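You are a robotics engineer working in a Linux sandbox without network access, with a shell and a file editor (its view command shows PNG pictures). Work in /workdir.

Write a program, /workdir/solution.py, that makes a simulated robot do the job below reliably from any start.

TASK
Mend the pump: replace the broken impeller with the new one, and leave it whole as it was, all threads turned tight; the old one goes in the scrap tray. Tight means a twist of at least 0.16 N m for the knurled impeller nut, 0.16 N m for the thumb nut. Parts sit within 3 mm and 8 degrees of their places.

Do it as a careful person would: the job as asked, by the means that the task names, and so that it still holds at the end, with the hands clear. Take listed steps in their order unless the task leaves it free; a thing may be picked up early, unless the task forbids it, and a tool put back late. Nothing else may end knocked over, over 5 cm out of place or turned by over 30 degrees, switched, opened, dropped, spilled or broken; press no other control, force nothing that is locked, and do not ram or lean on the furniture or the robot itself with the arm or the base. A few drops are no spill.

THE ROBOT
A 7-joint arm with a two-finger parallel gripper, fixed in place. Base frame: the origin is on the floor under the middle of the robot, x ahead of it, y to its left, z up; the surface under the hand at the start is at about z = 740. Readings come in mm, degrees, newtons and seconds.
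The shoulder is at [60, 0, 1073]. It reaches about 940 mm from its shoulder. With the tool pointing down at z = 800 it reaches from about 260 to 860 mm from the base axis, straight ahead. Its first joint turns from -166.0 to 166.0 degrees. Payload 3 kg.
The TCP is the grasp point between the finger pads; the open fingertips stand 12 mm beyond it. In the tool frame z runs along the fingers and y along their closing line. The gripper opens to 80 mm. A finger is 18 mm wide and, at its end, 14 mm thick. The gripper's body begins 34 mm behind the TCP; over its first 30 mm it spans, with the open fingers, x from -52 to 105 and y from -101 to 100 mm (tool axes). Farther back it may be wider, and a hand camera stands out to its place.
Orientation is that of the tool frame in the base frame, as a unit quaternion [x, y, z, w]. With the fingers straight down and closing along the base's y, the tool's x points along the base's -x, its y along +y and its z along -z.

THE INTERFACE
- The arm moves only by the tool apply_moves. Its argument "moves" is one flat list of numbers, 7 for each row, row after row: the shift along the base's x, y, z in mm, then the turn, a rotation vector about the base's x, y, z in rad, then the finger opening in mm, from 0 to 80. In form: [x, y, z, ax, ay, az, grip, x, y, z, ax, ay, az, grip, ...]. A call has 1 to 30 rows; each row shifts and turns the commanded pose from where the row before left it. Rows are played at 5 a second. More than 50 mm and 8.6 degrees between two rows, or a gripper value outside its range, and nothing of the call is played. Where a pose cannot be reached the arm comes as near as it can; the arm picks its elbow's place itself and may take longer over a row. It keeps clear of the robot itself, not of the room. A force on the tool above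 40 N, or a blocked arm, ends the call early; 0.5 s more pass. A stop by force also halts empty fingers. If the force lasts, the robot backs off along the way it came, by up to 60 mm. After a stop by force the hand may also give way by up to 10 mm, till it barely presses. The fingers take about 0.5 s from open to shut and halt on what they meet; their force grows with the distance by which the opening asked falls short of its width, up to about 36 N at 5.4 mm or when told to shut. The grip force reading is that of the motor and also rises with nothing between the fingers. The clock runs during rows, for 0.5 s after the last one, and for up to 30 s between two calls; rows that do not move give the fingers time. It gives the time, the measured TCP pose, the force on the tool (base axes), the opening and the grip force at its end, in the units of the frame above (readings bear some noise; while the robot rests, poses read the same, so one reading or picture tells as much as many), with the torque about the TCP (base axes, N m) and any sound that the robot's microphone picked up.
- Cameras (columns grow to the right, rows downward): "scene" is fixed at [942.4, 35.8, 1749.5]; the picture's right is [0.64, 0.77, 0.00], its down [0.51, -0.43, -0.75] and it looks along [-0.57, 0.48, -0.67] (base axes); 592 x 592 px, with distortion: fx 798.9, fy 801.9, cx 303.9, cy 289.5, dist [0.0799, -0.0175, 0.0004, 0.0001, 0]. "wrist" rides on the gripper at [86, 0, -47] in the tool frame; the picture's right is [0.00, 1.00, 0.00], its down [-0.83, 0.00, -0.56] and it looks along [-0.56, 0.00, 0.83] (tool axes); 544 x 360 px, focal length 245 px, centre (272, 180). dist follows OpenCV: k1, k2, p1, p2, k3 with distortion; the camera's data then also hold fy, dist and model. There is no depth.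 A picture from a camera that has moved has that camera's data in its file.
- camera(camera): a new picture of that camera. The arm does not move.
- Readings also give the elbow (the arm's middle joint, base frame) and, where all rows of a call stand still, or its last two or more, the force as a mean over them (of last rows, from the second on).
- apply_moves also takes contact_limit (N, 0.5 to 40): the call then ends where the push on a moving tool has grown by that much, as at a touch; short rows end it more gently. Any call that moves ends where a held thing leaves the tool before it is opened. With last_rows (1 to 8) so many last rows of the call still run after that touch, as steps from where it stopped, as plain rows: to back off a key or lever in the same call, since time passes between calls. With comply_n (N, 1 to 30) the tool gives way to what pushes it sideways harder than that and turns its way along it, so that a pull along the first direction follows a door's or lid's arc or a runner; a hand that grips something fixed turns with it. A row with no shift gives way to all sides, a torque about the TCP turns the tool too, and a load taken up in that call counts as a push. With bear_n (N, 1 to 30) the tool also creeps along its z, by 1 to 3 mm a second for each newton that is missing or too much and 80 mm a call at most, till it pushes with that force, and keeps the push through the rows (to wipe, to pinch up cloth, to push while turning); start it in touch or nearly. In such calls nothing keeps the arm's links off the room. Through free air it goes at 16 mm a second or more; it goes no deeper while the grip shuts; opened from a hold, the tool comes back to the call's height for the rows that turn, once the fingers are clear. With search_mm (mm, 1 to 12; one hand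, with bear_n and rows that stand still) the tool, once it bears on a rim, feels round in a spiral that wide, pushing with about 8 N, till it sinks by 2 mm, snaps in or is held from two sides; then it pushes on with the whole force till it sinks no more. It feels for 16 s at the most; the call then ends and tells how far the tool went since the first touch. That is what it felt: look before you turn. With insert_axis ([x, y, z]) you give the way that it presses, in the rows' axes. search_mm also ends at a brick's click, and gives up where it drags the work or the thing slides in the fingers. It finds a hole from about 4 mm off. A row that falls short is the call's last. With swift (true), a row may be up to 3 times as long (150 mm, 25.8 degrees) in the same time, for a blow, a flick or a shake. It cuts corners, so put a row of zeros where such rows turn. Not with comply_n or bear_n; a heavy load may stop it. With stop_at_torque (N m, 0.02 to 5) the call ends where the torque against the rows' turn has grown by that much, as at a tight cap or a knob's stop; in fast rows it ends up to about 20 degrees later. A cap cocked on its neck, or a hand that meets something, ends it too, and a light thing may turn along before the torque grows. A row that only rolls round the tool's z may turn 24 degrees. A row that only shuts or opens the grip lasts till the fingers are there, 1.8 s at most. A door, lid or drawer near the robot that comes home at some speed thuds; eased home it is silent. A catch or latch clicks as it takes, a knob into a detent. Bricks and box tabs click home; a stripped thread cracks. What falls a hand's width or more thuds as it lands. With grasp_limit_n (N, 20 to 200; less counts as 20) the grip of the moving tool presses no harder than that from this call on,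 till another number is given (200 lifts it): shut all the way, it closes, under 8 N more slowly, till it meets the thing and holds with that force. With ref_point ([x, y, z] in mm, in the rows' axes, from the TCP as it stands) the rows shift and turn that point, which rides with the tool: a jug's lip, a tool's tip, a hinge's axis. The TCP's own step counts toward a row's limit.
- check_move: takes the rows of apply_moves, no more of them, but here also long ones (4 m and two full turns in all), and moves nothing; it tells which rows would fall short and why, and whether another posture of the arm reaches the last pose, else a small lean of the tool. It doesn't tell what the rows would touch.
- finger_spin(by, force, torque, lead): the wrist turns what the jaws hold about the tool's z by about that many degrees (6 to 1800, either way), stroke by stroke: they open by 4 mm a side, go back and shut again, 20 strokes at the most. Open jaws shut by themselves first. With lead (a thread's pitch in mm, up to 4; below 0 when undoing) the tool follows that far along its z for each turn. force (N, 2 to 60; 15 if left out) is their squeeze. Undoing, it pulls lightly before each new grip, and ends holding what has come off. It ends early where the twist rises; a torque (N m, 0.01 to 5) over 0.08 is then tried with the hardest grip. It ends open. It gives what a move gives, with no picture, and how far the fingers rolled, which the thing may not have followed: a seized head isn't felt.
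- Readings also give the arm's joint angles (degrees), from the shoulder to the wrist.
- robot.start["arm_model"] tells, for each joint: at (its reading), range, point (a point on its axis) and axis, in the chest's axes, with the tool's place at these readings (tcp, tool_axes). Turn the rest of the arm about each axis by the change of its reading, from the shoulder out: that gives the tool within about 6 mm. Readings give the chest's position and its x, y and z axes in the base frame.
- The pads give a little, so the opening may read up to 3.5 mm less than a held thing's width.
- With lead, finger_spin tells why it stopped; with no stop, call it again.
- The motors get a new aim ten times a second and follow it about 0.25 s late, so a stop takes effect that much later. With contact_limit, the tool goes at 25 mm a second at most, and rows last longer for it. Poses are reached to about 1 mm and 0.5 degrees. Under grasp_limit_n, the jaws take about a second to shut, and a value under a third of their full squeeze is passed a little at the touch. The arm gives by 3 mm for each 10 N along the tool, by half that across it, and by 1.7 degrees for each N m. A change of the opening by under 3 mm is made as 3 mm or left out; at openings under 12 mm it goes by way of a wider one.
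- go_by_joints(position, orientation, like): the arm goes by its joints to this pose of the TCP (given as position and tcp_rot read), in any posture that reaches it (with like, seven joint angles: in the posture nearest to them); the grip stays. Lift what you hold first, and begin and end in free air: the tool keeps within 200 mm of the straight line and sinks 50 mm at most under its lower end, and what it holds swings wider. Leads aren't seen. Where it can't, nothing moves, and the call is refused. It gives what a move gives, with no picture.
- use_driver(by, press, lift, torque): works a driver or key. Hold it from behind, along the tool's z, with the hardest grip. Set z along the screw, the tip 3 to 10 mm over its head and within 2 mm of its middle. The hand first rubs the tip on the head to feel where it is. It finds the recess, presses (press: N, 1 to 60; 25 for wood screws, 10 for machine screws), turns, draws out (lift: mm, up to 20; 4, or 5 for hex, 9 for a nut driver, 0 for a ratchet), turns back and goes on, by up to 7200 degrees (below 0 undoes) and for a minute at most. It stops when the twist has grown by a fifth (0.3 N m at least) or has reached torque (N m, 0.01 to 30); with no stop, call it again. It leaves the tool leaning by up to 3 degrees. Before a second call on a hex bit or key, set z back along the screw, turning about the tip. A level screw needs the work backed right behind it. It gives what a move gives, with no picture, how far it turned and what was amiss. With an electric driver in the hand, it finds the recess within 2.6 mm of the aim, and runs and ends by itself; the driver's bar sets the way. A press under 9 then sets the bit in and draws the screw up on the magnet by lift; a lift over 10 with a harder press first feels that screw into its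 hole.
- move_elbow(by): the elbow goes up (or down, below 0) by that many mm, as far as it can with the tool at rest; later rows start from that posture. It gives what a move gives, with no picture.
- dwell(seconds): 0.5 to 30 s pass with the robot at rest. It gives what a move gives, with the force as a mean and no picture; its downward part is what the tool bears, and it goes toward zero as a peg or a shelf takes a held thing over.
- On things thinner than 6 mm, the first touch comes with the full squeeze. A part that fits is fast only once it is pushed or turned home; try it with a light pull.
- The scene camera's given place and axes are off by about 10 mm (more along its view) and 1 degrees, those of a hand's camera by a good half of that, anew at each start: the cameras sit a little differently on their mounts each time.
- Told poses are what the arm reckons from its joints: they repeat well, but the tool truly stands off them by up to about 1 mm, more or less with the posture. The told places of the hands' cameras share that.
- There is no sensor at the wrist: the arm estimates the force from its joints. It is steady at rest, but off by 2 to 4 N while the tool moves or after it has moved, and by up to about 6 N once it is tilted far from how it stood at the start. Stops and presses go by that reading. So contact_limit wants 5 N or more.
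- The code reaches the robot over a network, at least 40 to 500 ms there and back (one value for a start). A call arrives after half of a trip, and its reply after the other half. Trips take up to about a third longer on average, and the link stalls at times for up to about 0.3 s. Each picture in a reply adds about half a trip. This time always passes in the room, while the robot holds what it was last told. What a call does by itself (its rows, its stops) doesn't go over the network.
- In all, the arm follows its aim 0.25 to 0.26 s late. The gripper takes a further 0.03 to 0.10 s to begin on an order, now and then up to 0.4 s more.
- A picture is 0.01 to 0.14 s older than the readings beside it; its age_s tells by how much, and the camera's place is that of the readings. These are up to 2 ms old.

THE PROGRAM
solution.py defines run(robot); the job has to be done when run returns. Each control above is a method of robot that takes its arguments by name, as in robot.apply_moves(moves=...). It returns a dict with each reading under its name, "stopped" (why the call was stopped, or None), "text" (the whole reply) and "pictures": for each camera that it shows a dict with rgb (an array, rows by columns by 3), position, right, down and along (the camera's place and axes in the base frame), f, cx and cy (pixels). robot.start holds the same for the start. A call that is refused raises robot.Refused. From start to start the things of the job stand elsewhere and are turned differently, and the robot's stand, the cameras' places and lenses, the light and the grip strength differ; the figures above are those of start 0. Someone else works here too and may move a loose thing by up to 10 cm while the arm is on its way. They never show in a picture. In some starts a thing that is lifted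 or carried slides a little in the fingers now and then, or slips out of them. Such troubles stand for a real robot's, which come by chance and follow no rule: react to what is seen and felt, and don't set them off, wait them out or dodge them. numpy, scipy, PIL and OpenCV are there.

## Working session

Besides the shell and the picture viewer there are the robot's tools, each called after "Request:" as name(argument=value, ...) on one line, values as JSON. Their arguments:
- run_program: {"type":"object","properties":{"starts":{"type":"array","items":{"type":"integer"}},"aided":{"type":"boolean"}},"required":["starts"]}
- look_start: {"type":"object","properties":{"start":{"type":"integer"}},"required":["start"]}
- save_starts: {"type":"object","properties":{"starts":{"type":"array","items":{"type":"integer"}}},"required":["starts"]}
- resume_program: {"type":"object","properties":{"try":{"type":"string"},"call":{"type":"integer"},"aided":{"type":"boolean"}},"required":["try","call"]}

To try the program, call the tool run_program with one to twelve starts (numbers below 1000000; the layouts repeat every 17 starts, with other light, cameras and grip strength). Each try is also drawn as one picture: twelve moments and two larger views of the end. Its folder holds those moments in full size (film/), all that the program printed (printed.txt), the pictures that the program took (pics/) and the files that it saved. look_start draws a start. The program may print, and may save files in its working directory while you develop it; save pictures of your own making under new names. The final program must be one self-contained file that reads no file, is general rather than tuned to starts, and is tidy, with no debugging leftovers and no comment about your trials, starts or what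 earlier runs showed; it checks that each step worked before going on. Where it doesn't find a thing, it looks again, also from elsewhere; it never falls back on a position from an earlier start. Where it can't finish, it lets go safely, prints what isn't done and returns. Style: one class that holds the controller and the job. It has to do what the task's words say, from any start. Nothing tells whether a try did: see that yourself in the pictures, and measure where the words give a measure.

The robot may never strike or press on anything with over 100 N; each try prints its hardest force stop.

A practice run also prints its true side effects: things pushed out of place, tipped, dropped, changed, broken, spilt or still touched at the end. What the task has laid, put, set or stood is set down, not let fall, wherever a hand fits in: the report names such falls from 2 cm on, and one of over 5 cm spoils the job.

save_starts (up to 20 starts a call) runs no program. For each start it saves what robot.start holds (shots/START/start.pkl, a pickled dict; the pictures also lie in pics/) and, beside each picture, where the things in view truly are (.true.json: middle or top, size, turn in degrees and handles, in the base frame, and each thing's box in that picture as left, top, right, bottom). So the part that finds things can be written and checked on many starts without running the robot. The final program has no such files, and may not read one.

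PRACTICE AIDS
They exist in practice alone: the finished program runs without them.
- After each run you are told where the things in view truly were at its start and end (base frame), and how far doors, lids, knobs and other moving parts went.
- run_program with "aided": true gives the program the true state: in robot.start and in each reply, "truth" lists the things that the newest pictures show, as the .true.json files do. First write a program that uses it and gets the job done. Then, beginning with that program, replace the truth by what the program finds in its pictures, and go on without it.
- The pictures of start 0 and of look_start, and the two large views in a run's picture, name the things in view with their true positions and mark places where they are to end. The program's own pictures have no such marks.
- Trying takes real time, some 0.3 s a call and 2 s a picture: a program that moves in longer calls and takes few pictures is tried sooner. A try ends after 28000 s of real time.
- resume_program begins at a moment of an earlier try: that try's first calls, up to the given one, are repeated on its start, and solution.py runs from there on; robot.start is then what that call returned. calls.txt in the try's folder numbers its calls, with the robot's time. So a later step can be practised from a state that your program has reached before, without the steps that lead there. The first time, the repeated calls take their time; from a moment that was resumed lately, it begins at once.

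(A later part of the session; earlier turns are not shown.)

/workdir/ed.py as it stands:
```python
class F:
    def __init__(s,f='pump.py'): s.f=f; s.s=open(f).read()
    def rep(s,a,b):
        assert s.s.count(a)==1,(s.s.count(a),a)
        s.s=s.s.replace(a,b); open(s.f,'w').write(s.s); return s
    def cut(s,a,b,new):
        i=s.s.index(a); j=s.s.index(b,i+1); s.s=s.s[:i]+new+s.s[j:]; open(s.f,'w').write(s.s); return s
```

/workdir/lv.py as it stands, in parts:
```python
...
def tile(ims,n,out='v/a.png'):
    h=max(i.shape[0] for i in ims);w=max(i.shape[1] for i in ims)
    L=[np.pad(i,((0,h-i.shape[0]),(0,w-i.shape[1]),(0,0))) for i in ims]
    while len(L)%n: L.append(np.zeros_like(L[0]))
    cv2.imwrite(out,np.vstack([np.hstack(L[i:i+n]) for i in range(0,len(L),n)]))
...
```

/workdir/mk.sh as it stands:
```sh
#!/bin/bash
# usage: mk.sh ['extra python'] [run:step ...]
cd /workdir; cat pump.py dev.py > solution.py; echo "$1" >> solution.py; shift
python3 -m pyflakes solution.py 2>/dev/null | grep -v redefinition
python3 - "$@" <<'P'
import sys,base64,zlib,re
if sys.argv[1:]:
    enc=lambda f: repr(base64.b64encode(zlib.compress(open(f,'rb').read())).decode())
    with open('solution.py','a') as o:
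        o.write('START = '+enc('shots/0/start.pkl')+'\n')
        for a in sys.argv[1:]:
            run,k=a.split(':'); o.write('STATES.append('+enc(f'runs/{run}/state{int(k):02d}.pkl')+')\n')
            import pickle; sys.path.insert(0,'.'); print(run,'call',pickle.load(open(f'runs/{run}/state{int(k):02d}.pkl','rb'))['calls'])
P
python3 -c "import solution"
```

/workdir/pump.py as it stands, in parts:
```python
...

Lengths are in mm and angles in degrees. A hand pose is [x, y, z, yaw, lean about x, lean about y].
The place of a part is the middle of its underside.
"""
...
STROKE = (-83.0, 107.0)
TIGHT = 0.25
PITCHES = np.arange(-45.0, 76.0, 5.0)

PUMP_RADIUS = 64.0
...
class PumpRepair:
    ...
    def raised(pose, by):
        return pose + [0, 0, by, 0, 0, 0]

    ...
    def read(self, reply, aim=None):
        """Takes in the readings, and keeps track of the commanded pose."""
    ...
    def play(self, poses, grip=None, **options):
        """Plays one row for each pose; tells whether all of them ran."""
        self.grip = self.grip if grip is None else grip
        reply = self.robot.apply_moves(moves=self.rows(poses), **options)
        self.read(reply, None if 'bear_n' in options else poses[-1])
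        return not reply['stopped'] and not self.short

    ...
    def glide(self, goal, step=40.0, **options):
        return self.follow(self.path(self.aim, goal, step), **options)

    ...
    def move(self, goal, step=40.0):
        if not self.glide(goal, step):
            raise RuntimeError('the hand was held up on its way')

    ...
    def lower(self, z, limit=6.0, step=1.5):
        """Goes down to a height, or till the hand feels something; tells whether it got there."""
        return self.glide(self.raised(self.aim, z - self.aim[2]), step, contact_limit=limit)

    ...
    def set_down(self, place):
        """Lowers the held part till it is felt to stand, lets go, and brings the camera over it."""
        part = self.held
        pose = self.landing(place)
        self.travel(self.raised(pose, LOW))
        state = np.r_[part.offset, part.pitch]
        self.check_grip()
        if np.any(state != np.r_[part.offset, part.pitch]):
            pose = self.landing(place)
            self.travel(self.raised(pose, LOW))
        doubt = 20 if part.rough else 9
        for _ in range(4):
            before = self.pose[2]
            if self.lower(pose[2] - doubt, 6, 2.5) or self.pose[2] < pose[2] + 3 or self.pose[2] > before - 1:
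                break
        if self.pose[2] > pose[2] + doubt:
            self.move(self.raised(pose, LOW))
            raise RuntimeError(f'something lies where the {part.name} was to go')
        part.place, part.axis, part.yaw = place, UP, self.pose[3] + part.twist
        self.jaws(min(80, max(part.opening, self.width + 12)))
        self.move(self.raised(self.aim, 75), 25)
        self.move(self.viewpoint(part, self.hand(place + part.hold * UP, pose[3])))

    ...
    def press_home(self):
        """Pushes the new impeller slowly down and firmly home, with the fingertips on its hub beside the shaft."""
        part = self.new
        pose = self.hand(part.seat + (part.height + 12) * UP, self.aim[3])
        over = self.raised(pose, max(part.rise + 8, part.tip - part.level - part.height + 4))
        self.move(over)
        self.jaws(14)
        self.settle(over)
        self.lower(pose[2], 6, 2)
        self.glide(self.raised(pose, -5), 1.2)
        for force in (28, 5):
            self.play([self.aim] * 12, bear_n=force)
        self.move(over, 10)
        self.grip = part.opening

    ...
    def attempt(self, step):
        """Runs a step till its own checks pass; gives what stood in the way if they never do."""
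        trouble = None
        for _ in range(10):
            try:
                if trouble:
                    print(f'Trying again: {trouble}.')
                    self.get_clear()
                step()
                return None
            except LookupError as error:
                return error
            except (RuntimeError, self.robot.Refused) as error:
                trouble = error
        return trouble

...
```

```bash
cd /workdir && for d in runs/053_*; do echo == $d; grep -A18 '>press_home' $d/log.txt | grep -B1 -A1 -E "bear_n" | cut -c1-175 | sed 's/ Tz .* j3 [0-9.-]*//'; grep "limit at 40" $d/log.txt | cut -c1-100 | sed 's/^/STOP /'; done
```

```text
== runs/053_start102
    #348 693.40 19r [-0.4, -0.1, -22.1] a-0 g14  -> (199.60 666.20 828.00) F (0.60 -4.50 12.20) 
    #349 696.60 12r [0.0, 0.0, 0.0] a0 g14 {'bear_n': 28} -> (199.80 666.20 826.10) F (-0.60 -12.10 28.60) 
    #350 699.80 12r [0.0, 0.0, 0.0] a0 g14 {'bear_n': 5} -> (199.80 666.20 826.20) F (1.50 -0.60 4.30) 
    #351 701.10 3r [-0.5, -1.0, 25.0] a-0 g14  -> (198.30 664.50 847.60) F (0.70 0.50 -1.10) 
== runs/053_start103
    #393 739.60 17r [0.7, -0.2, -19.9] a0 g14  -> (0.70 616.20 826.30) F (1.50 -0.90 9.30) 
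    #394 742.70 12r [0.0, 0.0, 0.0] a0 g14 {'bear_n': 28} -> (0.70 616.20 826.20) F (2.80 -9.50 28.20) 
    #395 745.80 12r [0.0, 0.0, 0.0] a0 g14 {'bear_n': 5} -> (0.70 616.20 826.30) F (2.00 0.60 5.30) 
    #396 747.10 3r [0.8, -0.7, 23.4] a0 g14  -> (2.00 614.40 846.80) F (0.60 1.60 -1.90) 
== runs/053_start105
    #323 582.60 21r [-0.3, -0.5, -24.4] a0 g14  -> (200.70 716.00 828.80) F (-0.20 -1.80 17.30) 
    #324 585.60 12r [0.0, 0.0, 0.0] a0 g14 {'bear_n': 28} -> (200.90 716.20 826.00) F (-1.30 -7.20 28.80) 
    #325 588.60 12r [0.0, 0.0, 0.0] a0 g14 {'bear_n': 5} -> (200.40 715.30 825.90) F (0.70 0.60 5.20) 
    #326 589.80 3r [-0.2, -0.5, 25.3] a-0 g14  -> (199.50 714.50 850.30) F (1.40 1.70 -1.00) 
== runs/053_start107
    #303 555.10 19r [-0.1, 0.1, -22.6] a0 g14  -> (99.90 615.50 825.90) F (0.90 -3.80 13.60) 
    #304 558.10 12r [0.0, 0.0, 0.0] a0 g14 {'bear_n': 28} -> (99.90 615.50 825.70) F (0.70 -9.60 28.10) 
    #305 561.10 12r [0.0, 0.0, 0.0] a0 g14 {'bear_n': 5} -> (99.90 615.50 825.80) F (-0.60 -1.30 5.10) 
    #306 562.30 3r [-0.0, -0.6, 24.1] a-0 g14  -> (100.00 614.20 848.30) F (0.80 -1.70 -0.60) 
STOP       #111 217.30 24r [0.0, 0.0, -57.9] a0 g0 {'contact_limit': 6} -> (-30.50 479.80 753.70) F (-0.2
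== runs/053_start26
    #318 622.00 20r [-0.1, -0.2, -23.3] a0 g14  -> (470.70 329.60 826.60) F (-3.30 1.90 11.50) 
    #319 623.00 12r [0.0, 0.0, 0.0] a0 g14 {'bear_n': 28} -> (470.90 329.10 826.20) F (0.90 2.30 -1.40) stopped in row 2: the force on the too
    #320 626.10 12r [0.0, 0.0, 0.0] a0 g14 {'bear_n': 5} -> (470.80 329.30 826.10) F (-1.10 0.60 5.90) 
    #321 627.40 3r [-0.6, -0.2, 25.7] a1 g14  -> (470.30 329.70 849.40) F (1.70 1.80 -0.20) 
STOP     #319 623.00 12r [0.0, 0.0, 0.0] a0 g14 {'bear_n': 28} -> (470.90 329.10 826.20) F (0.90 2.30 -1.
== runs/053_start29
    #336 624.40 21r [0.4, -0.2, -24.7] a-0 g14  -> (150.00 566.00 826.20) F (-1.50 -3.50 15.50) 
    #337 627.30 12r [0.0, 0.0, 0.0] a0 g14 {'bear_n': 28} -> (150.10 565.90 826.10) F (-2.00 -8.60 28.50) 
    #338 630.30 12r [0.0, 0.0, 0.0] a0 g14 {'bear_n': 5} -> (150.10 566.00 826.20) F (-1.10 0.40 5.00) 
    #339 631.50 3r [-0.1, -1.1, 25.9] a-0 g14  -> (150.10 563.70 850.00) F (-0.30 -0.50 0.90) 
== runs/053_start33
    #340 585.00 20r [0.1, -0.1, -23.7] a-0 g14  -> (150.00 615.60 829.70) F (0.10 -4.30 21.20) 
    #341 588.00 12r [0.0, 0.0, 0.0] a0 g14 {'bear_n': 28} -> (150.00 615.50 825.50) F (0.60 -7.00 26.70) 
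    #342 591.00 12r [0.0, 0.0, 0.0] a0 g14 {'bear_n': 5} -> (149.60 614.80 825.80) F (0.00 -0.50 4.60) 
    #343 592.20 3r [0.2, -0.4, 26.3] a-0 g14  -> (150.30 613.60 850.60) F (0.10 -1.80 0.00) 
== runs/053_start34
    #334 649.70 21r [0.0, -0.0, -24.2] a0 g14  -> (200.00 665.70 828.00) F (-1.70 -3.10 13.90) 
    #335 650.90 12r [0.0, 0.0, 0.0] a0 g14 {'bear_n': 28} -> (200.10 665.50 826.60) F (-0.30 0.30 -0.80) stopped in row 2: the force on the t
    #336 654.10 12r [0.0, 0.0, 0.0] a0 g14 {'bear_n': 5} -> (200.10 665.80 826.50) F (-0.60 -2.10 5.10) 
    #337 655.50 3r [-0.5, -0.8, 25.7] a-0 g14  -> (199.40 664.60 849.20) F (-0.50 -0.60 0.30) 
STOP     #335 650.90 12r [0.0, 0.0, 0.0] a0 g14 {'bear_n': 28} -> (200.10 665.50 826.60) F (-0.30 0.30 -0
```

```bash
cd /workdir && grep -B6 -A4 "limit at 40" runs/053_start107/log.txt | cut -c1-330; grep -h "limit at 40" runs/04[0-3]*/log.txt runs/052*/log.txt | grep -v bear_n | cut -c1-130
```

```text
  >park
    >set_down [-30.0, 480.0, 739.4]
      best thumb nut 2 (0.60 [-30.0, 480.0, 753.9, 137.7, 0.0, 0.0]) gaps [22.2, 22.2, 22.2, 30.1] stretch 415.70 t 0.06
      #109 212.10 13r [-83.0, -107.9, -71.8] a-60 g0  -> (-30.70 479.60 802.40) F (-0.20 -1.20 -0.20) Tz 0.01 w 23.80 gf 42.20 j3 15.70 
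      #110 LOOK 19 [-30.7, 479.6, 802.4, 137.9, 0.1, 0.2]
      grip thumb nut 2 state [-0.0, -0.0, 14.5, 0.0, -197.8] slide 0.00 first ([-0.8, 0.3, 13.8, 0.3, -197.8] 0.94) fits (([-0.8, 0.3, 13.9, 0.6, -197.8] 0.94))  truth [-31.0, 480.0, 789.0] yaw 64.0 tilt 0 err [0.2, -0.4, -1.1]
      #111 217.30 24r [0.0, 0.0, -57.9] a0 g0 {'contact_limit': 6} -> (-30.50 479.80 753.70) F (-0.20 -0.40 -0.20) Tz -0.03 w 23.80 gf 42.50 j3 10.20 stopped in row 22: the force on the tool passed its limit at 40 N (the readings are from after the stop); the commanded pose is now the measured one
      #112 218.10 1r [0.0, 0.0, 0.0] a0 g36  -> (-30.50 479.80 753.70) F (-0.20 -0.50 0.00) Tz -0.03 w 35.80 gf 0.20 j3 10.20 
      #113 219.40 3r [0.0, 0.0, 75.0] a0 g36  -> (-30.40 479.40 828.70) F (0.00 -1.60 -1.50) Tz -0.07 w 35.80 gf 0.00 j3 17.50 
      #114 220.40 2r [-32.8, 30.6, 0.2] a-0 g36  -> (-63.80 510.40 829.10) F (1.10 -0.90 0.20) Tz -0.07 w 35.80 gf 0.20 j3 17.50 
    #115 LOOK 20 [-63.8, 510.4, 829.1, 137.8, -0.1, 0.0]
    #307 616.80 3r [-0.3, -0.3, 24.1] a-0 g14  -> (100.70 614.70 826.20) F (0.70 -1.00 0.60) Tz 0.07 w 14.40 gf 0.10 j3 26.10 stop
```

```bash
cd /workdir && python3 - <<'P'
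from ed import F
f=F('pump.py')
f.rep("""        for force in (28, 5):
            self.play([self.aim] * 12, bear_n=force)
        self.move(over, 10)
""","""        for _ in range(10):
            if self.force[2] < PRESS - 2:
                self.glide(self.raised(self.aim, max(-3, (self.force[2] - PRESS) / 3.5)), 1.2)
        self.move(over, 4)
""")
f.rep("TIGHT = 0.25\n","TIGHT = 0.25\nPRESS = 29.0\n")
f.rep("self.lower(pose[2] - doubt, 6, 2.5)","self.lower(pose[2] - doubt, 6, 2)")
f.rep("self.read(reply, None if 'bear_n' in options else poses[-1])","self.read(reply, poses[-1])")
f.rep("Lengths are in mm and angles in degrees. A hand pose is [x, y, z, yaw, lean about x, lean about y].\nThe place of a part is the middle of its underside.",
      "Lengths are in mm, angles in degrees, forces in N and torques in N m.\nA hand pose is [x, y, z, yaw, lean about x, lean about y]. The place of a part is the middle of its underside.")
P
grep -n bear_n pump.py; ./mk.sh 'STOP_AFTER=9'
```

```text
(no output)
```

Request:
run_program(starts=[105,107,33,34,26,31,40,44], aided=true)

```text
start 105: the program ran to its end; ended at 587 s after 330 calls; force stops 0; side effects: none; picture: runs/054_start105/film.png
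truly, at the start (base frame, mm): new impeller middle [393.0, 600.0, 753.0], turned 91.0 degrees; suction plate middle [200.0, 715.0, 815.0], turned 0.0 degrees; strainer cage middle [200.0, 715.0, 831.0], turned 0.0 degrees; thumb nut middle [200.0, 769.0, 845.0], turned 0.0 degrees; thumb nut middle [153.0, 688.0, 845.0], turned 0.0 degrees; thumb nut middle [247.0, 688.0, 845.0], turned 0.0 degrees; scrap top [396.0, 786.0, 744.0], turned -29.0 degrees
truly, at the end (base frame, mm): new impeller middle [200.0, 715.0, 800.0], turned 60.0 degrees; strainer cage middle [0.0, 686.0, 761.0], turned 0.0 degrees; knurled impeller nut middle [-115.0, 725.0, 747.0], turned 103.0 degrees; thumb nut middle [69.0, 580.0, 747.0], turned 24.0 degrees; thumb nut middle [135.0, 551.0, 747.0], turned 22.0 degrees; thumb nut middle [299.0, 565.0, 747.0], turned 103.0 degrees; broken impeller middle [392.0, 774.0, 757.0], turned 147.0 degrees; scrap top [396.0, 786.0, 744.0], turned -29.0 degrees; scrap tray middle [396.0, 786.0, 755.0], turned -29.0 degrees; leaflet middle [335.0, 1036.0, 873.0], turned 1.0 degrees
The pump is mended, and the broken impeller lies in the scrap tray.
t 586.6 pics 50 calls 330

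start 107: the program ran to its end; ended at 586 s after 323 calls; force stops 0; side effects: none; picture: runs/054_start107/film.png
truly, at the start (base frame, mm): new impeller middle [264.0, 509.0, 753.0], turned 27.0 degrees; suction plate middle [100.0, 615.0, 815.0], turned 0.0 degrees; strainer cage middle [100.0, 615.0, 831.0], turned 0.0 degrees; thumb nut middle [100.0, 669.0, 845.0], turned 0.0 degrees; thumb nut middle [53.0, 588.0, 845.0], turned 0.0 degrees; thumb nut middle [147.0, 588.0, 845.0], turned 0.0 degrees; scrap top [295.0, 667.0, 744.0], turned 25.0 degrees; scrap tray middle [295.0, 667.0, 755.0], turned 25.0 degrees
truly, at the end (base frame, mm): new impeller middle [100.0, 615.0, 800.0], turned 0.0 degrees; suction plate middle [411.0, 515.0, 749.0], turned 0.0 degrees; strainer cage middle [-100.0, 585.0, 761.0], turned 0.0 degrees; knurled impeller nut middle [-219.0, 630.0, 747.0], turned 102.0 degrees; thumb nut middle [-35.0, 685.0, 747.0], turned -78.0 degrees; thumb nut middle [-30.0, 480.0, 747.0], turned 60.0 degrees; thumb nut middle [174.0, 455.0, 747.0], turned 82.0 degrees; broken impeller middle [294.0, 668.0, 757.0], turned 71.0 degrees; scrap top [295.0, 667.0, 744.0], turned 25.0 degrees; scrap tray middle [295.0, 667.0, 755.0], turned 25.0 degrees; leaflet middle [15.0, 922.0, 873.0], turned 12.0 degrees
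The pump is mended, and the broken impeller lies in the scrap tray.
t 585.5 pics 49 calls 323

start 33: the program ran to its end; ended at 582 s after 338 calls; force stops 0; side effects: none; picture: runs/054_start33/film.png
truly, at the start (base frame, mm): new impeller middle [161.0, 476.0, 753.0], turned 87.0 degrees; suction plate middle [150.0, 615.0, 815.0], turned 0.0 degrees; strainer cage middle [150.0, 615.0, 831.0], turned 0.0 degrees; thumb nut middle [150.0, 669.0, 845.0], turned 0.0 degrees; thumb nut middle [103.0, 588.0, 845.0], turned 0.0 degrees; thumb nut middle [197.0, 588.0, 845.0], turned 0.0 degrees; scrap top [389.0, 662.0, 744.0], turned -99.0 degrees; scrap tray middle [389.0, 662.0, 755.0], turned -99.0 degrees
truly, at the end (base frame, mm): new impeller middle [150.0, 615.0, 800.0], turned 120.0 degrees; suction plate middle [321.0, 490.0, 749.0], turned 0.0 degrees; strainer cage middle [-49.0, 585.0, 761.0], turned 0.0 degrees; knurled impeller nut middle [-170.0, 541.0, 747.0], turned 127.0 degrees; thumb nut middle [-176.0, 614.0, 747.0], turned 126.0 degrees; thumb nut middle [25.0, 481.0, 747.0], turned -6.0 degrees; thumb nut middle [455.0, 531.0, 747.0], turned 103.0 degrees; broken impeller middle [387.0, 663.0, 757.0], turned 44.0 degrees; scrap top [389.0, 662.0, 744.0], turned -99.0 degrees; leaflet middle [64.0, 836.0, 873.0], turned -4.0 degrees; scrap tray middle [389.0, 662.0, 755.0], turned -99.0 degrees
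521 slid broken impeller [0.9, 0.0, 24.3, 0.3]
The pump is mended, and the broken impeller lies in the scrap tray.
t 581.6 pics 50 calls 338

start 34: the program ran to its end; ended at 662 s after 337 calls; force stops 1, the hardest at 40 N; side effects: none; picture: runs/054_start34/film.png
truly, at the start (base frame, mm): new impeller middle [315.0, 517.0, 753.0], turned 45.0 degrees; suction plate middle [200.0, 665.0, 815.0], turned 0.0 degrees; strainer cage middle [200.0, 665.0, 831.0], turned 0.0 degrees; thumb nut middle [200.0, 719.0, 845.0], turned 0.0 degrees; thumb nut middle [153.0, 638.0, 845.0], turned 0.0 degrees; thumb nut middle [247.0, 638.0, 845.0], turned 0.0 degrees; scrap top [395.0, 687.0, 744.0], turned -63.0 degrees
truly, at the end (base frame, mm): new impeller middle [200.0, 665.0, 800.0], turned 60.0 degrees; suction plate middle [-165.0, 651.0, 749.0], turned 0.0 degrees; strainer cage middle [0.0, 635.0, 761.0], turned 0.0 degrees; knurled impeller nut middle [140.0, 501.0, 747.0], turned 44.0 degrees; thumb nut middle [55.0, 748.0, 747.0], turned -76.0 degrees; thumb nut middle [70.0, 525.0, 747.0], turned 82.0 degrees; thumb nut middle [460.0, 556.0, 747.0], turned 82.0 degrees; broken impeller middle [395.0, 686.0, 757.0], turned 64.0 degrees; scrap top [395.0, 687.0, 744.0], turned -63.0 degrees; scrap tray middle [395.0, 687.0, 755.0], turned -63.0 degrees; leaflet middle [288.0, 994.0, 873.0], turned -8.0 degrees
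The pump is mended, and the broken impeller lies in the scrap tray.
t 661.7 pics 49 calls 337

start 26: the program ran to its end; ended at 624 s after 321 calls; force stops 0; side effects: none; picture: runs/054_start26/film.png
truly, at the start (base frame, mm): new impeller middle [411.0, 507.0, 753.0], turned 38.0 degrees; suction plate middle [470.0, 329.0, 815.0], turned -45.0 degrees; strainer cage middle [470.0, 329.0, 831.0], turned -45.0 degrees; thumb nut middle [508.0, 367.0, 845.0], turned -45.0 degrees; thumb nut middle [418.0, 343.0, 845.0], turned -45.0 degrees; thumb nut middle [484.0, 277.0, 845.0], turned -45.0 degrees; scrap top [695.0, 107.0, 744.0], turned 20.0 degrees
truly, at the end (base frame, mm): new impeller middle [470.0, 329.0, 800.0], turned 15.0 degrees; suction plate middle [510.0, 120.0, 749.0], turned -45.0 degrees; strainer cage middle [290.0, 425.0, 761.0], turned -45.0 degrees; knurled impeller nut middle [235.0, 540.0, 747.0], turned 59.0 degrees; thumb nut middle [600.0, 225.0, 747.0], turned 76.0 degrees; thumb nut middle [309.0, 550.0, 747.0], turned 76.0 degrees; thumb nut middle [381.0, 610.0, 747.0], turned 77.0 degrees; broken impeller middle [695.0, 105.0, 757.0], turned -30.0 degrees; scrap top [695.0, 107.0, 744.0], turned 20.0 degrees; leaflet middle [715.0, 469.0, 873.0], turned -53.0 degrees; scrap tray middle [695.0, 107.0, 755.0], turned 20.0 degrees
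The pump is mended, and the broken impeller lies in the scrap tray.
t 624.4 pics 49 calls 321

start 31: the program ran to its end; ended at 619 s after 321 calls; force stops 0; side effects: none; picture: runs/054_start31/film.png
truly, at the start (base frame, mm): new impeller middle [361.0, 593.0, 753.0], turned -104.0 degrees; suction plate middle [200.0, 715.0, 815.0], turned 0.0 degrees; strainer cage middle [200.0, 715.0, 831.0], turned 0.0 degrees; thumb nut middle [200.0, 769.0, 845.0], turned 0.0 degrees; thumb nut middle [153.0, 688.0, 845.0], turned 0.0 degrees; thumb nut middle [247.0, 688.0, 845.0], turned 0.0 degrees; scrap top [401.0, 781.0, 744.0], turned 21.0 degrees
truly, at the end (base frame, mm): new impeller middle [200.0, 715.0, 800.0], turned -120.0 degrees; suction plate middle [-164.0, 650.0, 749.0], turned 0.0 degrees; strainer cage middle [1.0, 666.0, 761.0], turned 0.0 degrees; knurled impeller nut middle [271.0, 555.0, 747.0], turned 84.0 degrees; thumb nut middle [91.0, 575.0, 747.0], turned 23.0 degrees; thumb nut middle [162.0, 550.0, 747.0], turned 41.0 degrees; thumb nut middle [451.0, 639.0, 747.0], turned 85.0 degrees; broken impeller middle [393.0, 761.0, 757.0], turned 127.0 degrees; scrap top [401.0, 781.0, 744.0], turned 21.0 degrees; leaflet middle [175.0, 1002.0, 873.0], turned 7.0 degrees; scrap tray middle [401.0, 781.0, 755.0], turned 21.0 degrees
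The pump is mended, and the broken impeller lies in the scrap tray.
t 618.7 pics 49 calls 321

start 40: the program ran to its end; ended at 620 s after 317 calls; force stops 0; side effects: none; picture: runs/054_start40/film.png
truly, at the start (base frame, mm): new impeller middle [124.0, 760.0, 753.0], turned 17.0 degrees; suction plate middle [50.0, 615.0, 815.0], turned 0.0 degrees; strainer cage middle [50.0, 615.0, 831.0], turned 0.0 degrees; thumb nut middle [50.0, 669.0, 845.0], turned 0.0 degrees; thumb nut middle [3.0, 588.0, 845.0], turned 0.0 degrees; thumb nut middle [97.0, 588.0, 845.0], turned 0.0 degrees; scrap top [292.0, 619.0, 744.0], turned 121.0 degrees; scrap tray middle [292.0, 619.0, 755.0], turned 121.0 degrees
truly, at the end (base frame, mm): new impeller middle [50.0, 615.0, 800.0], turned 60.0 degrees; suction plate middle [-126.0, 490.0, 749.0], turned 0.0 degrees; strainer cage middle [-150.0, 645.0, 761.0], turned 0.0 degrees; knurled impeller nut middle [-236.0, 555.0, 747.0], turned 140.0 degrees; thumb nut middle [-66.0, 731.0, 747.0], turned -142.0 degrees; thumb nut middle [200.0, 505.0, 747.0], turned 102.0 degrees; thumb nut middle [184.0, 700.0, 747.0], turned 122.0 degrees; broken impeller middle [291.0, 620.0, 757.0], turned 69.0 degrees; scrap top [292.0, 619.0, 744.0], turned 121.0 degrees; leaflet middle [141.0, 951.0, 873.0], turned -2.0 degrees; scrap tray middle [292.0, 619.0, 755.0], turned 121.0 degrees
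556 slid broken impeller [0.5, 0.0, 27.9, -0.6]
The pump is mended, and the broken impeller lies in the scrap tray.
t 620.2 pics 49 calls 317

start 44: the program ran to its end; ended at 644 s after 345 calls; force stops 0; side effects: none; picture: runs/054_start44/film.png
truly, at the start (base frame, mm): new impeller middle [313.0, 490.0, 753.0], turned 179.0 degrees; suction plate middle [200.0, 615.0, 815.0], turned 0.0 degrees; strainer cage middle [200.0, 615.0, 831.0], turned 0.0 degrees; thumb nut middle [200.0, 669.0, 845.0], turned 0.0 degrees; thumb nut middle [153.0, 588.0, 845.0], turned 0.0 degrees; thumb nut middle [247.0, 588.0, 845.0], turned 0.0 degrees; scrap top [363.0, 632.0, 744.0], turned 0.0 degrees
truly, at the end (base frame, mm): new impeller middle [200.0, 615.0, 800.0], turned 180.0 degrees; suction plate middle [515.0, 506.0, 749.0], turned 0.0 degrees; strainer cage middle [0.0, 586.0, 761.0], turned 0.0 degrees; knurled impeller nut middle [-125.0, 605.0, 747.0], turned 123.0 degrees; thumb nut middle [-91.0, 676.0, 747.0], turned 121.0 degrees; thumb nut middle [80.0, 482.0, 747.0], turned 24.0 degrees; thumb nut middle [400.0, 521.0, 747.0], turned 123.0 degrees; broken impeller middle [363.0, 633.0, 757.0], turned 65.0 degrees; scrap top [363.0, 632.0, 744.0], turned 0.0 degrees; leaflet middle [233.0, 904.0, 873.0], turned 10.0 degrees; scrap tray middle [363.0, 632.0, 755.0], turned 0.0 degrees
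120 slid thumb nut 1 [0.1, -0.0, 16.0, 0.0]
568 TROUBLE the fingers missed the new impeller
Trying again: the fingers missed the new impeller.
586 SCAN new impeller L48 True r171 z13 tilt0 | true err [0.0, -0.6, -0.4] tilt 0
The pump is mended, and the broken impeller lies in the scrap tray.
t 644.4 pics 55 calls 345
```

```bash
cd /workdir && for d in runs/054_*; do echo == $d $(grep -A22 '>press_home' $d/log.txt | grep -A12 -E "contact_limit" | grep " g14 " | sed -E 's/.*-> \(\S+ \S+ (\S+)\) F \(\S+ (\S+) (\S+)\).*/\1:\3/'); grep -B3 -A1 "limit at 40" $d/log.txt | cut -c1-200 | sed 's/^/STOP /'; done
```

```text
== runs/054_start105 844.00:1.10 830.30:17.80 826.80:18.60 825.70:21.70 825.70:25.40 825.70:27.10 850.70:-1.20
== runs/054_start107 844.20:1.00 826.80:13.70 826.00:19.00 826.00:25.60 826.00:27.80 851.10:0.40
== runs/054_start26 842.70:0.00 828.50:14.50 826.20:16.60 826.20:23.00 826.10:27.80 851.10:-0.60
== runs/054_start31 843.40:0.00 828.10:12.70 825.90:14.90 825.90:19.80 825.90:25.00 825.90:26.80 825.90:28.20 849.40:-1.60
== runs/054_start33 843.70:1.50 828.20:21.70 826.60:22.10 825.60:23.00 825.60:28.20 850.40:-1.50
== runs/054_start34 843.90:-0.60 828.20:14.00 826.30:16.00 826.30:22.50 826.30:26.30 826.30:28.20 851.50:0.40
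STOP       #259 529.90 15r [-59.1, -164.8, -48.3] a-80 g0  -> (139.90 500.20 802.50) F (-0.50 -0.90 -0.50) Tz 0.14 w 21.80 gf 36.50 j3 29.80 
STOP       #260 LOOK 39 [139.9, 500.2, 802.5, 105.7, 0.2, 0.0]
STOP       grip impeller nut state [0.0, 0.0, 14.2, 0.0, -185.3] slide 0.00 first ([-0.4, -0.4, 14.0, 0.9, -185.3] 0.63) fits (([-0.7, -0.5, 14.1, 0.8, -185.3] 0.70))  truth [140.0, 501.0, 789.0] yaw 45.0 
STOP       #261 536.40 29r [0.0, 0.0, -57.8] a0 g0 {'contact_limit': 6} -> (140.10 500.50 754.10) F (-0.30 -1.20 3.20) Tz 0.05 w 21.80 gf 36.10 j3 23.20 stopped in row 27: the force on the tool passed its 
STOP       #262 537.40 1r [0.0, 0.0, 0.0] a0 g34  -> (140.10 500.50 754.00) F (-0.10 -0.30 1.50) Tz -0.02 w 33.90 gf 0.00 j3 23.20 
== runs/054_start40 845.40:-0.30 828.10:16.50 826.40:18.30 826.40:25.20 826.40:27.30 850.50:-1.80
== runs/054_start44 842.70:1.60 826.90:13.30 825.50:16.10 825.40:22.50 825.40:26.70 825.40:28.90 850.60:1.50
```

```bash
cd /workdir && python3 - <<'P'
from ed import F
f=F('pump.py')
f.rep("""        doubt = 20 if part.rough else 9
""","""        doubt = 20 if part.rough else 9
        self.lower(pose[2] + 4, 6, 2.5)
""")
f.rep("self.lower(pose[2] - doubt, 6, 2)","self.lower(pose[2] - doubt, 6, 1)")
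P
cp pump.py pump_v5.py; cp pump.py solution.py; python3 -c "import solution"; awk 'length>120' solution.py | wc -l; diff pump_v4.py solution.py
```

```text
0
3,4c3,4
< Lengths are in mm and angles in degrees. A hand pose is [x, y, z, yaw, lean about x, lean about y].
< The place of a part is the middle of its underside.
---
> Lengths are in mm, angles in degrees, forces in N and torques in N m.
> A hand pose is [x, y, z, yaw, lean about x, lean about y]. The place of a part is the middle of its underside.
25a26
> PRESS = 29.0
207c208
<         self.read(reply, None if 'bear_n' in options else poses[-1])
---
>         self.read(reply, poses[-1])
732c733
<             (6, wanted - room), (3, 170 + part.radius / 2 - way), (2, 150 - self.wall),
---
>             (6, wanted - room), (3, 170 + part.radius / 2 - way), (6, 140 - self.wall),
1076a1078
>         self.lower(pose[2] + 4, 6, 2.5)
1079c1081
<             if self.lower(pose[2] - doubt, 6, 2.5) or self.pose[2] < pose[2] + 3 or self.pose[2] > before - 1:
---
>             if self.lower(pose[2] - doubt, 6, 1) or self.pose[2] < pose[2] + 3 or self.pose[2] > before - 1:
1218c1220
<         """Pushes the new impeller down, ever more firmly, with the fingertips on its hub either side of the shaft."""
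---
>         """Pushes the new impeller slowly down and firmly home, with the fingertips on its hub beside the shaft."""
1226,1228c1228,1232
<         for force, rows in ((12, 10), (20, 10), (28, 15), (5, 8)):
<             self.play([self.aim] * rows, bear_n=force)
<         self.move(over, 10)
---
>         self.glide(self.raised(pose, -5), 1.2)
>         for _ in range(10):
>             if self.force[2] < PRESS - 2:
>                 self.glide(self.raised(self.aim, max(-3, (self.force[2] - PRESS) / 3.5)), 1.2)
>         self.move(over, 4)
1332a1337
>                     print(f'Trying again: {trouble}.')
```

Request:
run_program(starts=[112,113,114,115,116,117,118,119,120,121,122,123], aided=false)

```text
start 112: the program ran to its end; ended at 1515 s after 625 calls; force stops 0; side effects: none; picture: runs/055_start112/film.png
truly, at the start (base frame, mm): new impeller middle [313.0, 490.0, 753.0], turned 179.0 degrees; suction plate middle [200.0, 615.0, 815.0], turned 0.0 degrees; strainer cage middle [200.0, 615.0, 831.0], turned 0.0 degrees; thumb nut middle [200.0, 669.0, 845.0], turned 0.0 degrees; thumb nut middle [153.0, 588.0, 845.0], turned 0.0 degrees; thumb nut middle [247.0, 588.0, 845.0], turned 0.0 degrees; scrap top [363.0, 632.0, 744.0], turned 0.0 degrees; scrap tray middle [363.0, 632.0, 755.0], turned 0.0 degrees; leaflet middle [233.0, 904.0, 873.0], turned 10.0 degrees
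truly, at the end (base frame, mm): suction plate middle [200.0, 614.0, 815.0], turned 0.0 degrees; strainer cage middle [201.0, 615.0, 831.0], turned 0.0 degrees; thumb nut middle [200.0, 669.0, 845.0], turned 110.0 degrees; thumb nut middle [153.0, 588.0, 845.0], turned 110.0 degrees; thumb nut middle [247.0, 588.0, 845.0], turned 109.0 degrees; broken impeller middle [364.0, 633.0, 757.0], turned 65.0 degrees; scrap top [363.0, 632.0, 744.0], turned 0.0 degrees; leaflet middle [233.0, 904.0, 873.0], turned 10.0 degrees; scrap tray middle [363.0, 632.0, 755.0], turned 0.0 degrees
The pump is mended, and the broken impeller lies in the scrap tray.

start 113: the program ran to its end; ended at 1252 s after 642 calls; force stops 0; side effects: none; picture: runs/055_start113/film.png
truly, at the start (base frame, mm): new impeller middle [221.0, 496.0, 753.0], turned -159.0 degrees; suction plate middle [100.0, 665.0, 815.0], turned 0.0 degrees; strainer cage middle [100.0, 665.0, 831.0], turned 0.0 degrees; thumb nut middle [100.0, 719.0, 845.0], turned 0.0 degrees; thumb nut middle [53.0, 638.0, 845.0], turned 0.0 degrees; thumb nut middle [147.0, 638.0, 845.0], turned 0.0 degrees; scrap top [305.0, 653.0, 744.0], turned 125.0 degrees
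truly, at the end (base frame, mm): suction plate middle [100.0, 666.0, 815.0], turned 0.0 degrees; strainer cage middle [100.0, 665.0, 831.0], turned 0.0 degrees; thumb nut middle [100.0, 719.0, 845.0], turned 109.0 degrees; thumb nut middle [53.0, 638.0, 845.0], turned 108.0 degrees; thumb nut middle [147.0, 638.0, 845.0], turned 91.0 degrees; broken impeller middle [305.0, 654.0, 757.0], turned -111.0 degrees; scrap top [305.0, 653.0, 744.0], turned 125.0 degrees; leaflet middle [217.0, 965.0, 873.0], turned 2.0 degrees; scrap tray middle [305.0, 653.0, 755.0], turned 125.0 degrees
The pump is mended, and the broken impeller lies in the scrap tray.

start 114: the program ran to its end; ended at 1388 s after 648 calls; force stops 0; side effects: none; picture: runs/055_start114/film.png
truly, at the start (base frame, mm): new impeller middle [113.0, 442.0, 753.0], turned -173.0 degrees; suction plate middle [150.0, 565.0, 815.0], turned 0.0 degrees; strainer cage middle [150.0, 565.0, 831.0], turned 0.0 degrees; thumb nut middle [150.0, 619.0, 845.0], turned 0.0 degrees; thumb nut middle [103.0, 538.0, 845.0], turned 0.0 degrees; thumb nut middle [197.0, 538.0, 845.0], turned 0.0 degrees; scrap top [386.0, 628.0, 744.0], turned -28.0 degrees
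truly, at the end (base frame, mm): suction plate middle [150.0, 566.0, 815.0], turned 0.0 degrees; strainer cage middle [149.0, 566.0, 831.0], turned 0.0 degrees; thumb nut middle [150.0, 619.0, 845.0], turned 106.0 degrees; thumb nut middle [103.0, 538.0, 845.0], turned 88.0 degrees; thumb nut middle [197.0, 538.0, 845.0], turned 104.0 degrees; broken impeller middle [380.0, 632.0, 757.0], turned 23.0 degrees; scrap top [386.0, 628.0, 744.0], turned -28.0 degrees; leaflet middle [64.0, 818.0, 873.0], turned 2.0 degrees; scrap tray middle [386.0, 628.0, 755.0], turned -28.0 degrees
The pump is mended, and the broken impeller lies in the scrap tray.

start 115: the program ran to its end; ended at 1398 s after 626 calls; force stops 0; side effects: none; picture: runs/055_start115/film.png
truly, at the start (base frame, mm): new impeller middle [389.0, 564.0, 753.0], turned -130.0 degrees; suction plate middle [200.0, 665.0, 815.0], turned 0.0 degrees; strainer cage middle [200.0, 665.0, 831.0], turned 0.0 degrees; thumb nut middle [200.0, 719.0, 845.0], turned 0.0 degrees; thumb nut middle [153.0, 638.0, 845.0], turned 0.0 degrees; thumb nut middle [247.0, 638.0, 845.0], turned 0.0 degrees; scrap top [397.0, 768.0, 744.0], turned -15.0 degrees
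truly, at the end (base frame, mm): suction plate middle [200.0, 665.0, 815.0], turned 0.0 degrees; strainer cage middle [199.0, 665.0, 831.0], turned 0.0 degrees; thumb nut middle [200.0, 719.0, 845.0], turned 95.0 degrees; thumb nut middle [153.0, 638.0, 845.0], turned 113.0 degrees; thumb nut middle [247.0, 638.0, 845.0], turned 96.0 degrees; broken impeller middle [393.0, 755.0, 757.0], turned 168.0 degrees; scrap top [397.0, 768.0, 744.0], turned -15.0 degrees; leaflet middle [97.0, 968.0, 873.0], turned -2.0 degrees; scrap tray middle [397.0, 768.0, 755.0], turned -15.0 degrees
The pump is mended, and the broken impeller lies in the scrap tray.

start 116: the program ran to its end; ended at 1654 s after 705 calls; force stops 0; side effects: none; picture: runs/055_start116/film.png
truly, at the start (base frame, mm): new impeller middle [361.0, 593.0, 753.0], turned -104.0 degrees; suction plate middle [200.0, 715.0, 815.0], turned 0.0 degrees; strainer cage middle [200.0, 715.0, 831.0], turned 0.0 degrees; thumb nut middle [200.0, 769.0, 845.0], turned 0.0 degrees; thumb nut middle [153.0, 688.0, 845.0], turned 0.0 degrees; thumb nut middle [247.0, 688.0, 845.0], turned 0.0 degrees; scrap top [401.0, 781.0, 744.0], turned 21.0 degrees
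truly, at the end (base frame, mm): suction plate middle [200.0, 715.0, 815.0], turned 0.0 degrees; strainer cage middle [200.0, 716.0, 831.0], turned 0.0 degrees; thumb nut middle [200.0, 769.0, 845.0], turned 28.0 degrees; thumb nut middle [153.0, 688.0, 845.0], turned 108.0 degrees; thumb nut middle [247.0, 688.0, 845.0], turned 112.0 degrees; broken impeller middle [396.0, 766.0, 757.0], turned -13.0 degrees; scrap top [401.0, 781.0, 744.0], turned 21.0 degrees; leaflet middle [175.0, 1002.0, 873.0], turned 7.0 degrees; scrap tray middle [401.0, 781.0, 755.0], turned 21.0 degrees
Trying again: the fingers missed the new impeller.
Trying again: the new impeller slipped out of the fingers.
The pump is mended, and the broken impeller lies in the scrap tray.

start 117: the program ran to its end; ended at 1309 s after 627 calls; force stops 0; side effects: none; picture: runs/055_start117/film.png
truly, at the start (base frame, mm): new impeller middle [291.0, 583.0, 753.0], turned -8.0 degrees; suction plate middle [150.0, 665.0, 815.0], turned 0.0 degrees; strainer cage middle [150.0, 665.0, 831.0], turned 0.0 degrees; thumb nut middle [150.0, 719.0, 845.0], turned 0.0 degrees; thumb nut middle [103.0, 638.0, 845.0], turned 0.0 degrees; thumb nut middle [197.0, 638.0, 845.0], turned 0.0 degrees; scrap top [375.0, 769.0, 744.0], turned 16.0 degrees; scrap tray middle [375.0, 769.0, 755.0], turned 16.0 degrees
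truly, at the end (base frame, mm): suction plate middle [149.0, 665.0, 815.0], turned 0.0 degrees; strainer cage middle [151.0, 664.0, 831.0], turned 0.0 degrees; thumb nut middle [150.0, 719.0, 845.0], turned 49.0 degrees; thumb nut middle [103.0, 638.0, 845.0], turned 106.0 degrees; thumb nut middle [197.0, 638.0, 845.0], turned 115.0 degrees; broken impeller middle [369.0, 756.0, 757.0], turned 148.0 degrees; scrap top [375.0, 768.0, 744.0], turned 16.0 degrees; leaflet middle [95.0, 981.0, 873.0], turned 6.0 degrees; scrap tray middle [375.0, 768.0, 755.0], turned 16.0 degrees
The pump is mended, and the broken impeller lies in the scrap tray.

start 118: the program ran to its end; ended at 1419 s after 616 calls; force stops 0; side effects: none; picture: runs/055_start118/film.png
truly, at the start (base frame, mm): new impeller middle [161.0, 476.0, 753.0], turned 87.0 degrees; suction plate middle [150.0, 615.0, 815.0], turned 0.0 degrees; strainer cage middle [150.0, 615.0, 831.0], turned 0.0 degrees; thumb nut middle [150.0, 669.0, 845.0], turned 0.0 degrees; thumb nut middle [103.0, 588.0, 845.0], turned 0.0 degrees; thumb nut middle [197.0, 588.0, 845.0], turned 0.0 degrees; scrap top [389.0, 662.0, 744.0], turned -99.0 degrees
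truly, at the end (base frame, mm): suction plate middle [150.0, 615.0, 815.0], turned 0.0 degrees; strainer cage middle [150.0, 615.0, 831.0], turned 0.0 degrees; thumb nut middle [150.0, 669.0, 845.0], turned 112.0 degrees; thumb nut middle [103.0, 588.0, 845.0], turned 98.0 degrees; thumb nut middle [197.0, 588.0, 845.0], turned 114.0 degrees; broken impeller middle [391.0, 662.0, 757.0], turned 43.0 degrees; scrap top [389.0, 662.0, 744.0], turned -99.0 degrees; leaflet middle [64.0, 836.0, 873.0], turned -4.0 degrees; scrap tray middle [389.0, 662.0, 755.0], turned -99.0 degrees
The pump is mended, and the broken impeller lies in the scrap tray.

start 119: the program ran to its end; ended at 1371 s after 646 calls; force stops 0; side effects: none; picture: runs/055_start119/film.png
truly, at the start (base frame, mm): new impeller middle [315.0, 517.0, 753.0], turned 45.0 degrees; suction plate middle [200.0, 665.0, 815.0], turned 0.0 degrees; strainer cage middle [200.0, 665.0, 831.0], turned 0.0 degrees; thumb nut middle [200.0, 719.0, 845.0], turned 0.0 degrees; thumb nut middle [153.0, 638.0, 845.0], turned 0.0 degrees; thumb nut middle [247.0, 638.0, 845.0], turned 0.0 degrees; scrap top [395.0, 687.0, 744.0], turned -63.0 degrees
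truly, at the end (base frame, mm): suction plate middle [200.0, 666.0, 815.0], turned 0.0 degrees; strainer cage middle [200.0, 665.0, 831.0], turned 0.0 degrees; thumb nut middle [200.0, 719.0, 845.0], turned 96.0 degrees; thumb nut middle [153.0, 638.0, 845.0], turned 35.0 degrees; thumb nut middle [247.0, 638.0, 845.0], turned 110.0 degrees; broken impeller middle [395.0, 687.0, 757.0], turned 64.0 degrees; scrap top [395.0, 687.0, 744.0], turned -63.0 degrees; scrap tray middle [395.0, 687.0, 755.0], turned -63.0 degrees; leaflet middle [288.0, 994.0, 873.0], turned -8.0 degrees
The pump is mended, and the broken impeller lies in the scrap tray.

start 120: the program ran to its end; ended at 1383 s after 653 calls; force stops 0; side effects: none; picture: runs/055_start120/film.png
truly, at the start (base frame, mm): new impeller middle [336.0, 539.0, 753.0], turned -78.0 degrees; suction plate middle [0.0, 615.0, 815.0], turned 0.0 degrees; strainer cage middle [0.0, 615.0, 831.0], turned 0.0 degrees; thumb nut middle [0.0, 669.0, 845.0], turned 0.0 degrees; thumb nut middle [-47.0, 588.0, 845.0], turned 0.0 degrees; thumb nut middle [47.0, 588.0, 845.0], turned 0.0 degrees; scrap top [186.0, 565.0, 744.0], turned -19.0 degrees; scrap tray middle [186.0, 565.0, 755.0], turned -19.0 degrees
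truly, at the end (base frame, mm): suction plate middle [0.0, 615.0, 815.0], turned 0.0 degrees; strainer cage middle [-1.0, 616.0, 831.0], turned 0.0 degrees; thumb nut middle [0.0, 669.0, 845.0], turned 112.0 degrees; thumb nut middle [-47.0, 588.0, 845.0], turned 158.0 degrees; thumb nut middle [47.0, 588.0, 845.0], turned 112.0 degrees; broken impeller middle [182.0, 566.0, 757.0], turned 117.0 degrees; scrap top [186.0, 565.0, 744.0], turned -19.0 degrees; leaflet middle [103.0, 870.0, 873.0], turned 8.0 degrees; scrap tray middle [186.0, 565.0, 755.0], turned -19.0 degrees
Trying again: the suction plate needs a new grip.
The pump is mended, and the broken impeller lies in the scrap tray.

start 121: the program ran to its end; ended at 1258 s after 641 calls; force stops 0; side effects: none; picture: runs/055_start121/film.png
truly, at the start (base frame, mm): new impeller middle [182.0, 569.0, 753.0], turned 136.0 degrees; suction plate middle [50.0, 715.0, 815.0], turned 0.0 degrees; strainer cage middle [50.0, 715.0, 831.0], turned 0.0 degrees; thumb nut middle [50.0, 769.0, 845.0], turned 0.0 degrees; thumb nut middle [3.0, 688.0, 845.0], turned 0.0 degrees; thumb nut middle [97.0, 688.0, 845.0], turned 0.0 degrees; scrap top [254.0, 759.0, 744.0], turned -177.0 degrees
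truly, at the end (base frame, mm): suction plate middle [50.0, 715.0, 815.0], turned 0.0 degrees; strainer cage middle [50.0, 716.0, 831.0], turned 0.0 degrees; thumb nut middle [50.0, 769.0, 845.0], turned 108.0 degrees; thumb nut middle [3.0, 688.0, 845.0], turned 101.0 degrees; thumb nut middle [97.0, 688.0, 845.0], turned 108.0 degrees; broken impeller middle [252.0, 750.0, 757.0], turned 36.0 degrees; scrap top [254.0, 759.0, 744.0], turned -177.0 degrees; leaflet middle [142.0, 1004.0, 873.0], turned 12.0 degrees; scrap tray middle [254.0, 759.0, 755.0], turned -177.0 degrees
The pump is mended, and the broken impeller lies in the scrap tray.

start 122: the program ran to its end; ended at 1005 s after 428 calls; force stops 0; side effects: none; picture: runs/055_start122/film.png
truly, at the start (base frame, mm): new impeller middle [393.0, 600.0, 753.0], turned 91.0 degrees; suction plate middle [200.0, 715.0, 815.0], turned 0.0 degrees; strainer cage middle [200.0, 715.0, 831.0], turned 0.0 degrees; thumb nut middle [200.0, 769.0, 845.0], turned 0.0 degrees; thumb nut middle [153.0, 688.0, 845.0], turned 0.0 degrees; thumb nut middle [247.0, 688.0, 845.0], turned 0.0 degrees; scrap top [396.0, 786.0, 744.0], turned -29.0 degrees
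truly, at the end (base frame, mm): new impeller middle [393.0, 600.0, 753.0], turned 91.0 degrees; suction plate middle [-150.0, 614.0, 749.0], turned 0.0 degrees; strainer cage middle [-1.0, 686.0, 761.0], turned 0.0 degrees; knurled impeller nut middle [310.0, 595.0, 747.0], turned 101.0 degrees; thumb nut middle [70.0, 580.0, 747.0], turned 79.0 degrees; thumb nut middle [135.0, 551.0, 747.0], turned 12.0 degrees; thumb nut middle [270.0, 555.0, 747.0], turned 80.0 degrees; broken impeller middle [200.0, 714.0, 819.0], turned -2.0 degrees; scrap top [396.0, 786.0, 744.0], turned -29.0 degrees
Trying again: the broken impeller slipped out of the fingers.
Stopped: the broken impeller is nowhere to be seen. Not done: take off the broken impeller; fit the new impeller; fit the impeller nut; fit the suction plate; fit the strainer cage; fit the thumb nut 3; fit the thumb nut 2; fit the thumb nut 1; retighten the thumb nut 3; retighten the thumb nut 2; retighten the thumb nut 1.

start 123: the program ran to its end; ended at 1483 s after 701 calls; force stops 0; side effects: none; picture: runs/055_start123/film.png
truly, at the start (base frame, mm): new impeller middle [317.0, 569.0, 753.0], turned 128.0 degrees; suction plate middle [150.0, 665.0, 815.0], turned 0.0 degrees; strainer cage middle [150.0, 665.0, 831.0], turned 0.0 degrees; thumb nut middle [150.0, 719.0, 845.0], turned 0.0 degrees; thumb nut middle [103.0, 638.0, 845.0], turned 0.0 degrees; thumb nut middle [197.0, 638.0, 845.0], turned 0.0 degrees; scrap top [384.0, 739.0, 744.0], turned -4.0 degrees
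truly, at the end (base frame, mm): suction plate middle [150.0, 665.0, 815.0], turned 0.0 degrees; strainer cage middle [150.0, 666.0, 831.0], turned 0.0 degrees; thumb nut middle [150.0, 719.0, 845.0], turned 105.0 degrees; thumb nut middle [103.0, 638.0, 845.0], turned 110.0 degrees; thumb nut middle [197.0, 638.0, 845.0], turned 110.0 degrees; broken impeller middle [378.0, 728.0, 757.0], turned 27.0 degrees; scrap top [384.0, 738.0, 744.0], turned -4.0 degrees; leaflet middle [248.0, 922.0, 873.0], turned -1.0 degrees; scrap tray middle [384.0, 738.0, 755.0], turned -4.0 degrees
Trying again: the fingers missed the suction plate.
Trying again: the suction plate slipped out of the fingers.
The pump is mended, and the broken impeller lies in the scrap tray.
```

```bash
cd /workdir && ls runs/055_start122/pics | grep png | sed -n '36,62p' | tr '\n' ' '; grep -n -E "camera|dwell" runs/055_start122/calls.txt | sed -n '38,56p' | tr '\n' ';'; cat runs/055_start122/pics/$(ls runs/055_start122/pics | grep json | tail -1) | head -c 600
```

```text
231_wrist.png 233_wrist.png 235_wrist.png 246_wrist.png 249_wrist.png 256_wrist.png 258_wrist.png 260_wrist.png 261_wrist.png 298_wrist.png 302_wrist.png 308_wrist.png 310_wrist.png 329_wrist.png 335_wrist.png 338_wrist.png 341_wrist.png 343_wrist.png 345_wrist.png 347_wrist.png 349_wrist.png 353_wrist.png 355_wrist.png 357_wrist.png 358_wrist.png 360_wrist.png 363_wrist.png 210:210 435.1 s camera;216:216 446.6 s camera;218:218 451.4 s camera;220:220 453.9 s camera;221:221 454.5 s camera;255:255 540.2 s camera;258:258 546.2 s camera;264:264 558.0 s camera;266:266 561.9 s camera;284:284 600.4 s camera;286:286 604.2 s dwell;290:290 608.2 s camera;292:292 613.0 s camera;295:295 621.7 s camera;297:297 623.8 s camera;299:299 627.6 s camera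;301:301 631.5 s camera;303:303 635.4 s camera;306:306 651.6 s camera;{"position": [-68.9, 794.6, 1047.2], "right": [0.9878, 0.1554, -0.0003], "down": [0.1285, -0.8161, 0.5636], "along": [0.0874, -0.5567, -0.8261], "f": 245.3, "cx": 272.0, "cy": 180.0, "age_s": 0.044}
```

```bash
cd /workdir && python3 - <<'P'
import cv2,numpy as np
from lv import tile
ims=[]
for n in (310,329,335,338,341,343,345,347):
    im=cv2.imread(f'runs/055_start122/pics/{n}_wrist.png'); cv2.putText(im,str(n),(5,16),0,.5,(0,255,255),1); ims.append(im)
tile(ims,3)
P
```

```text
(no output)
```

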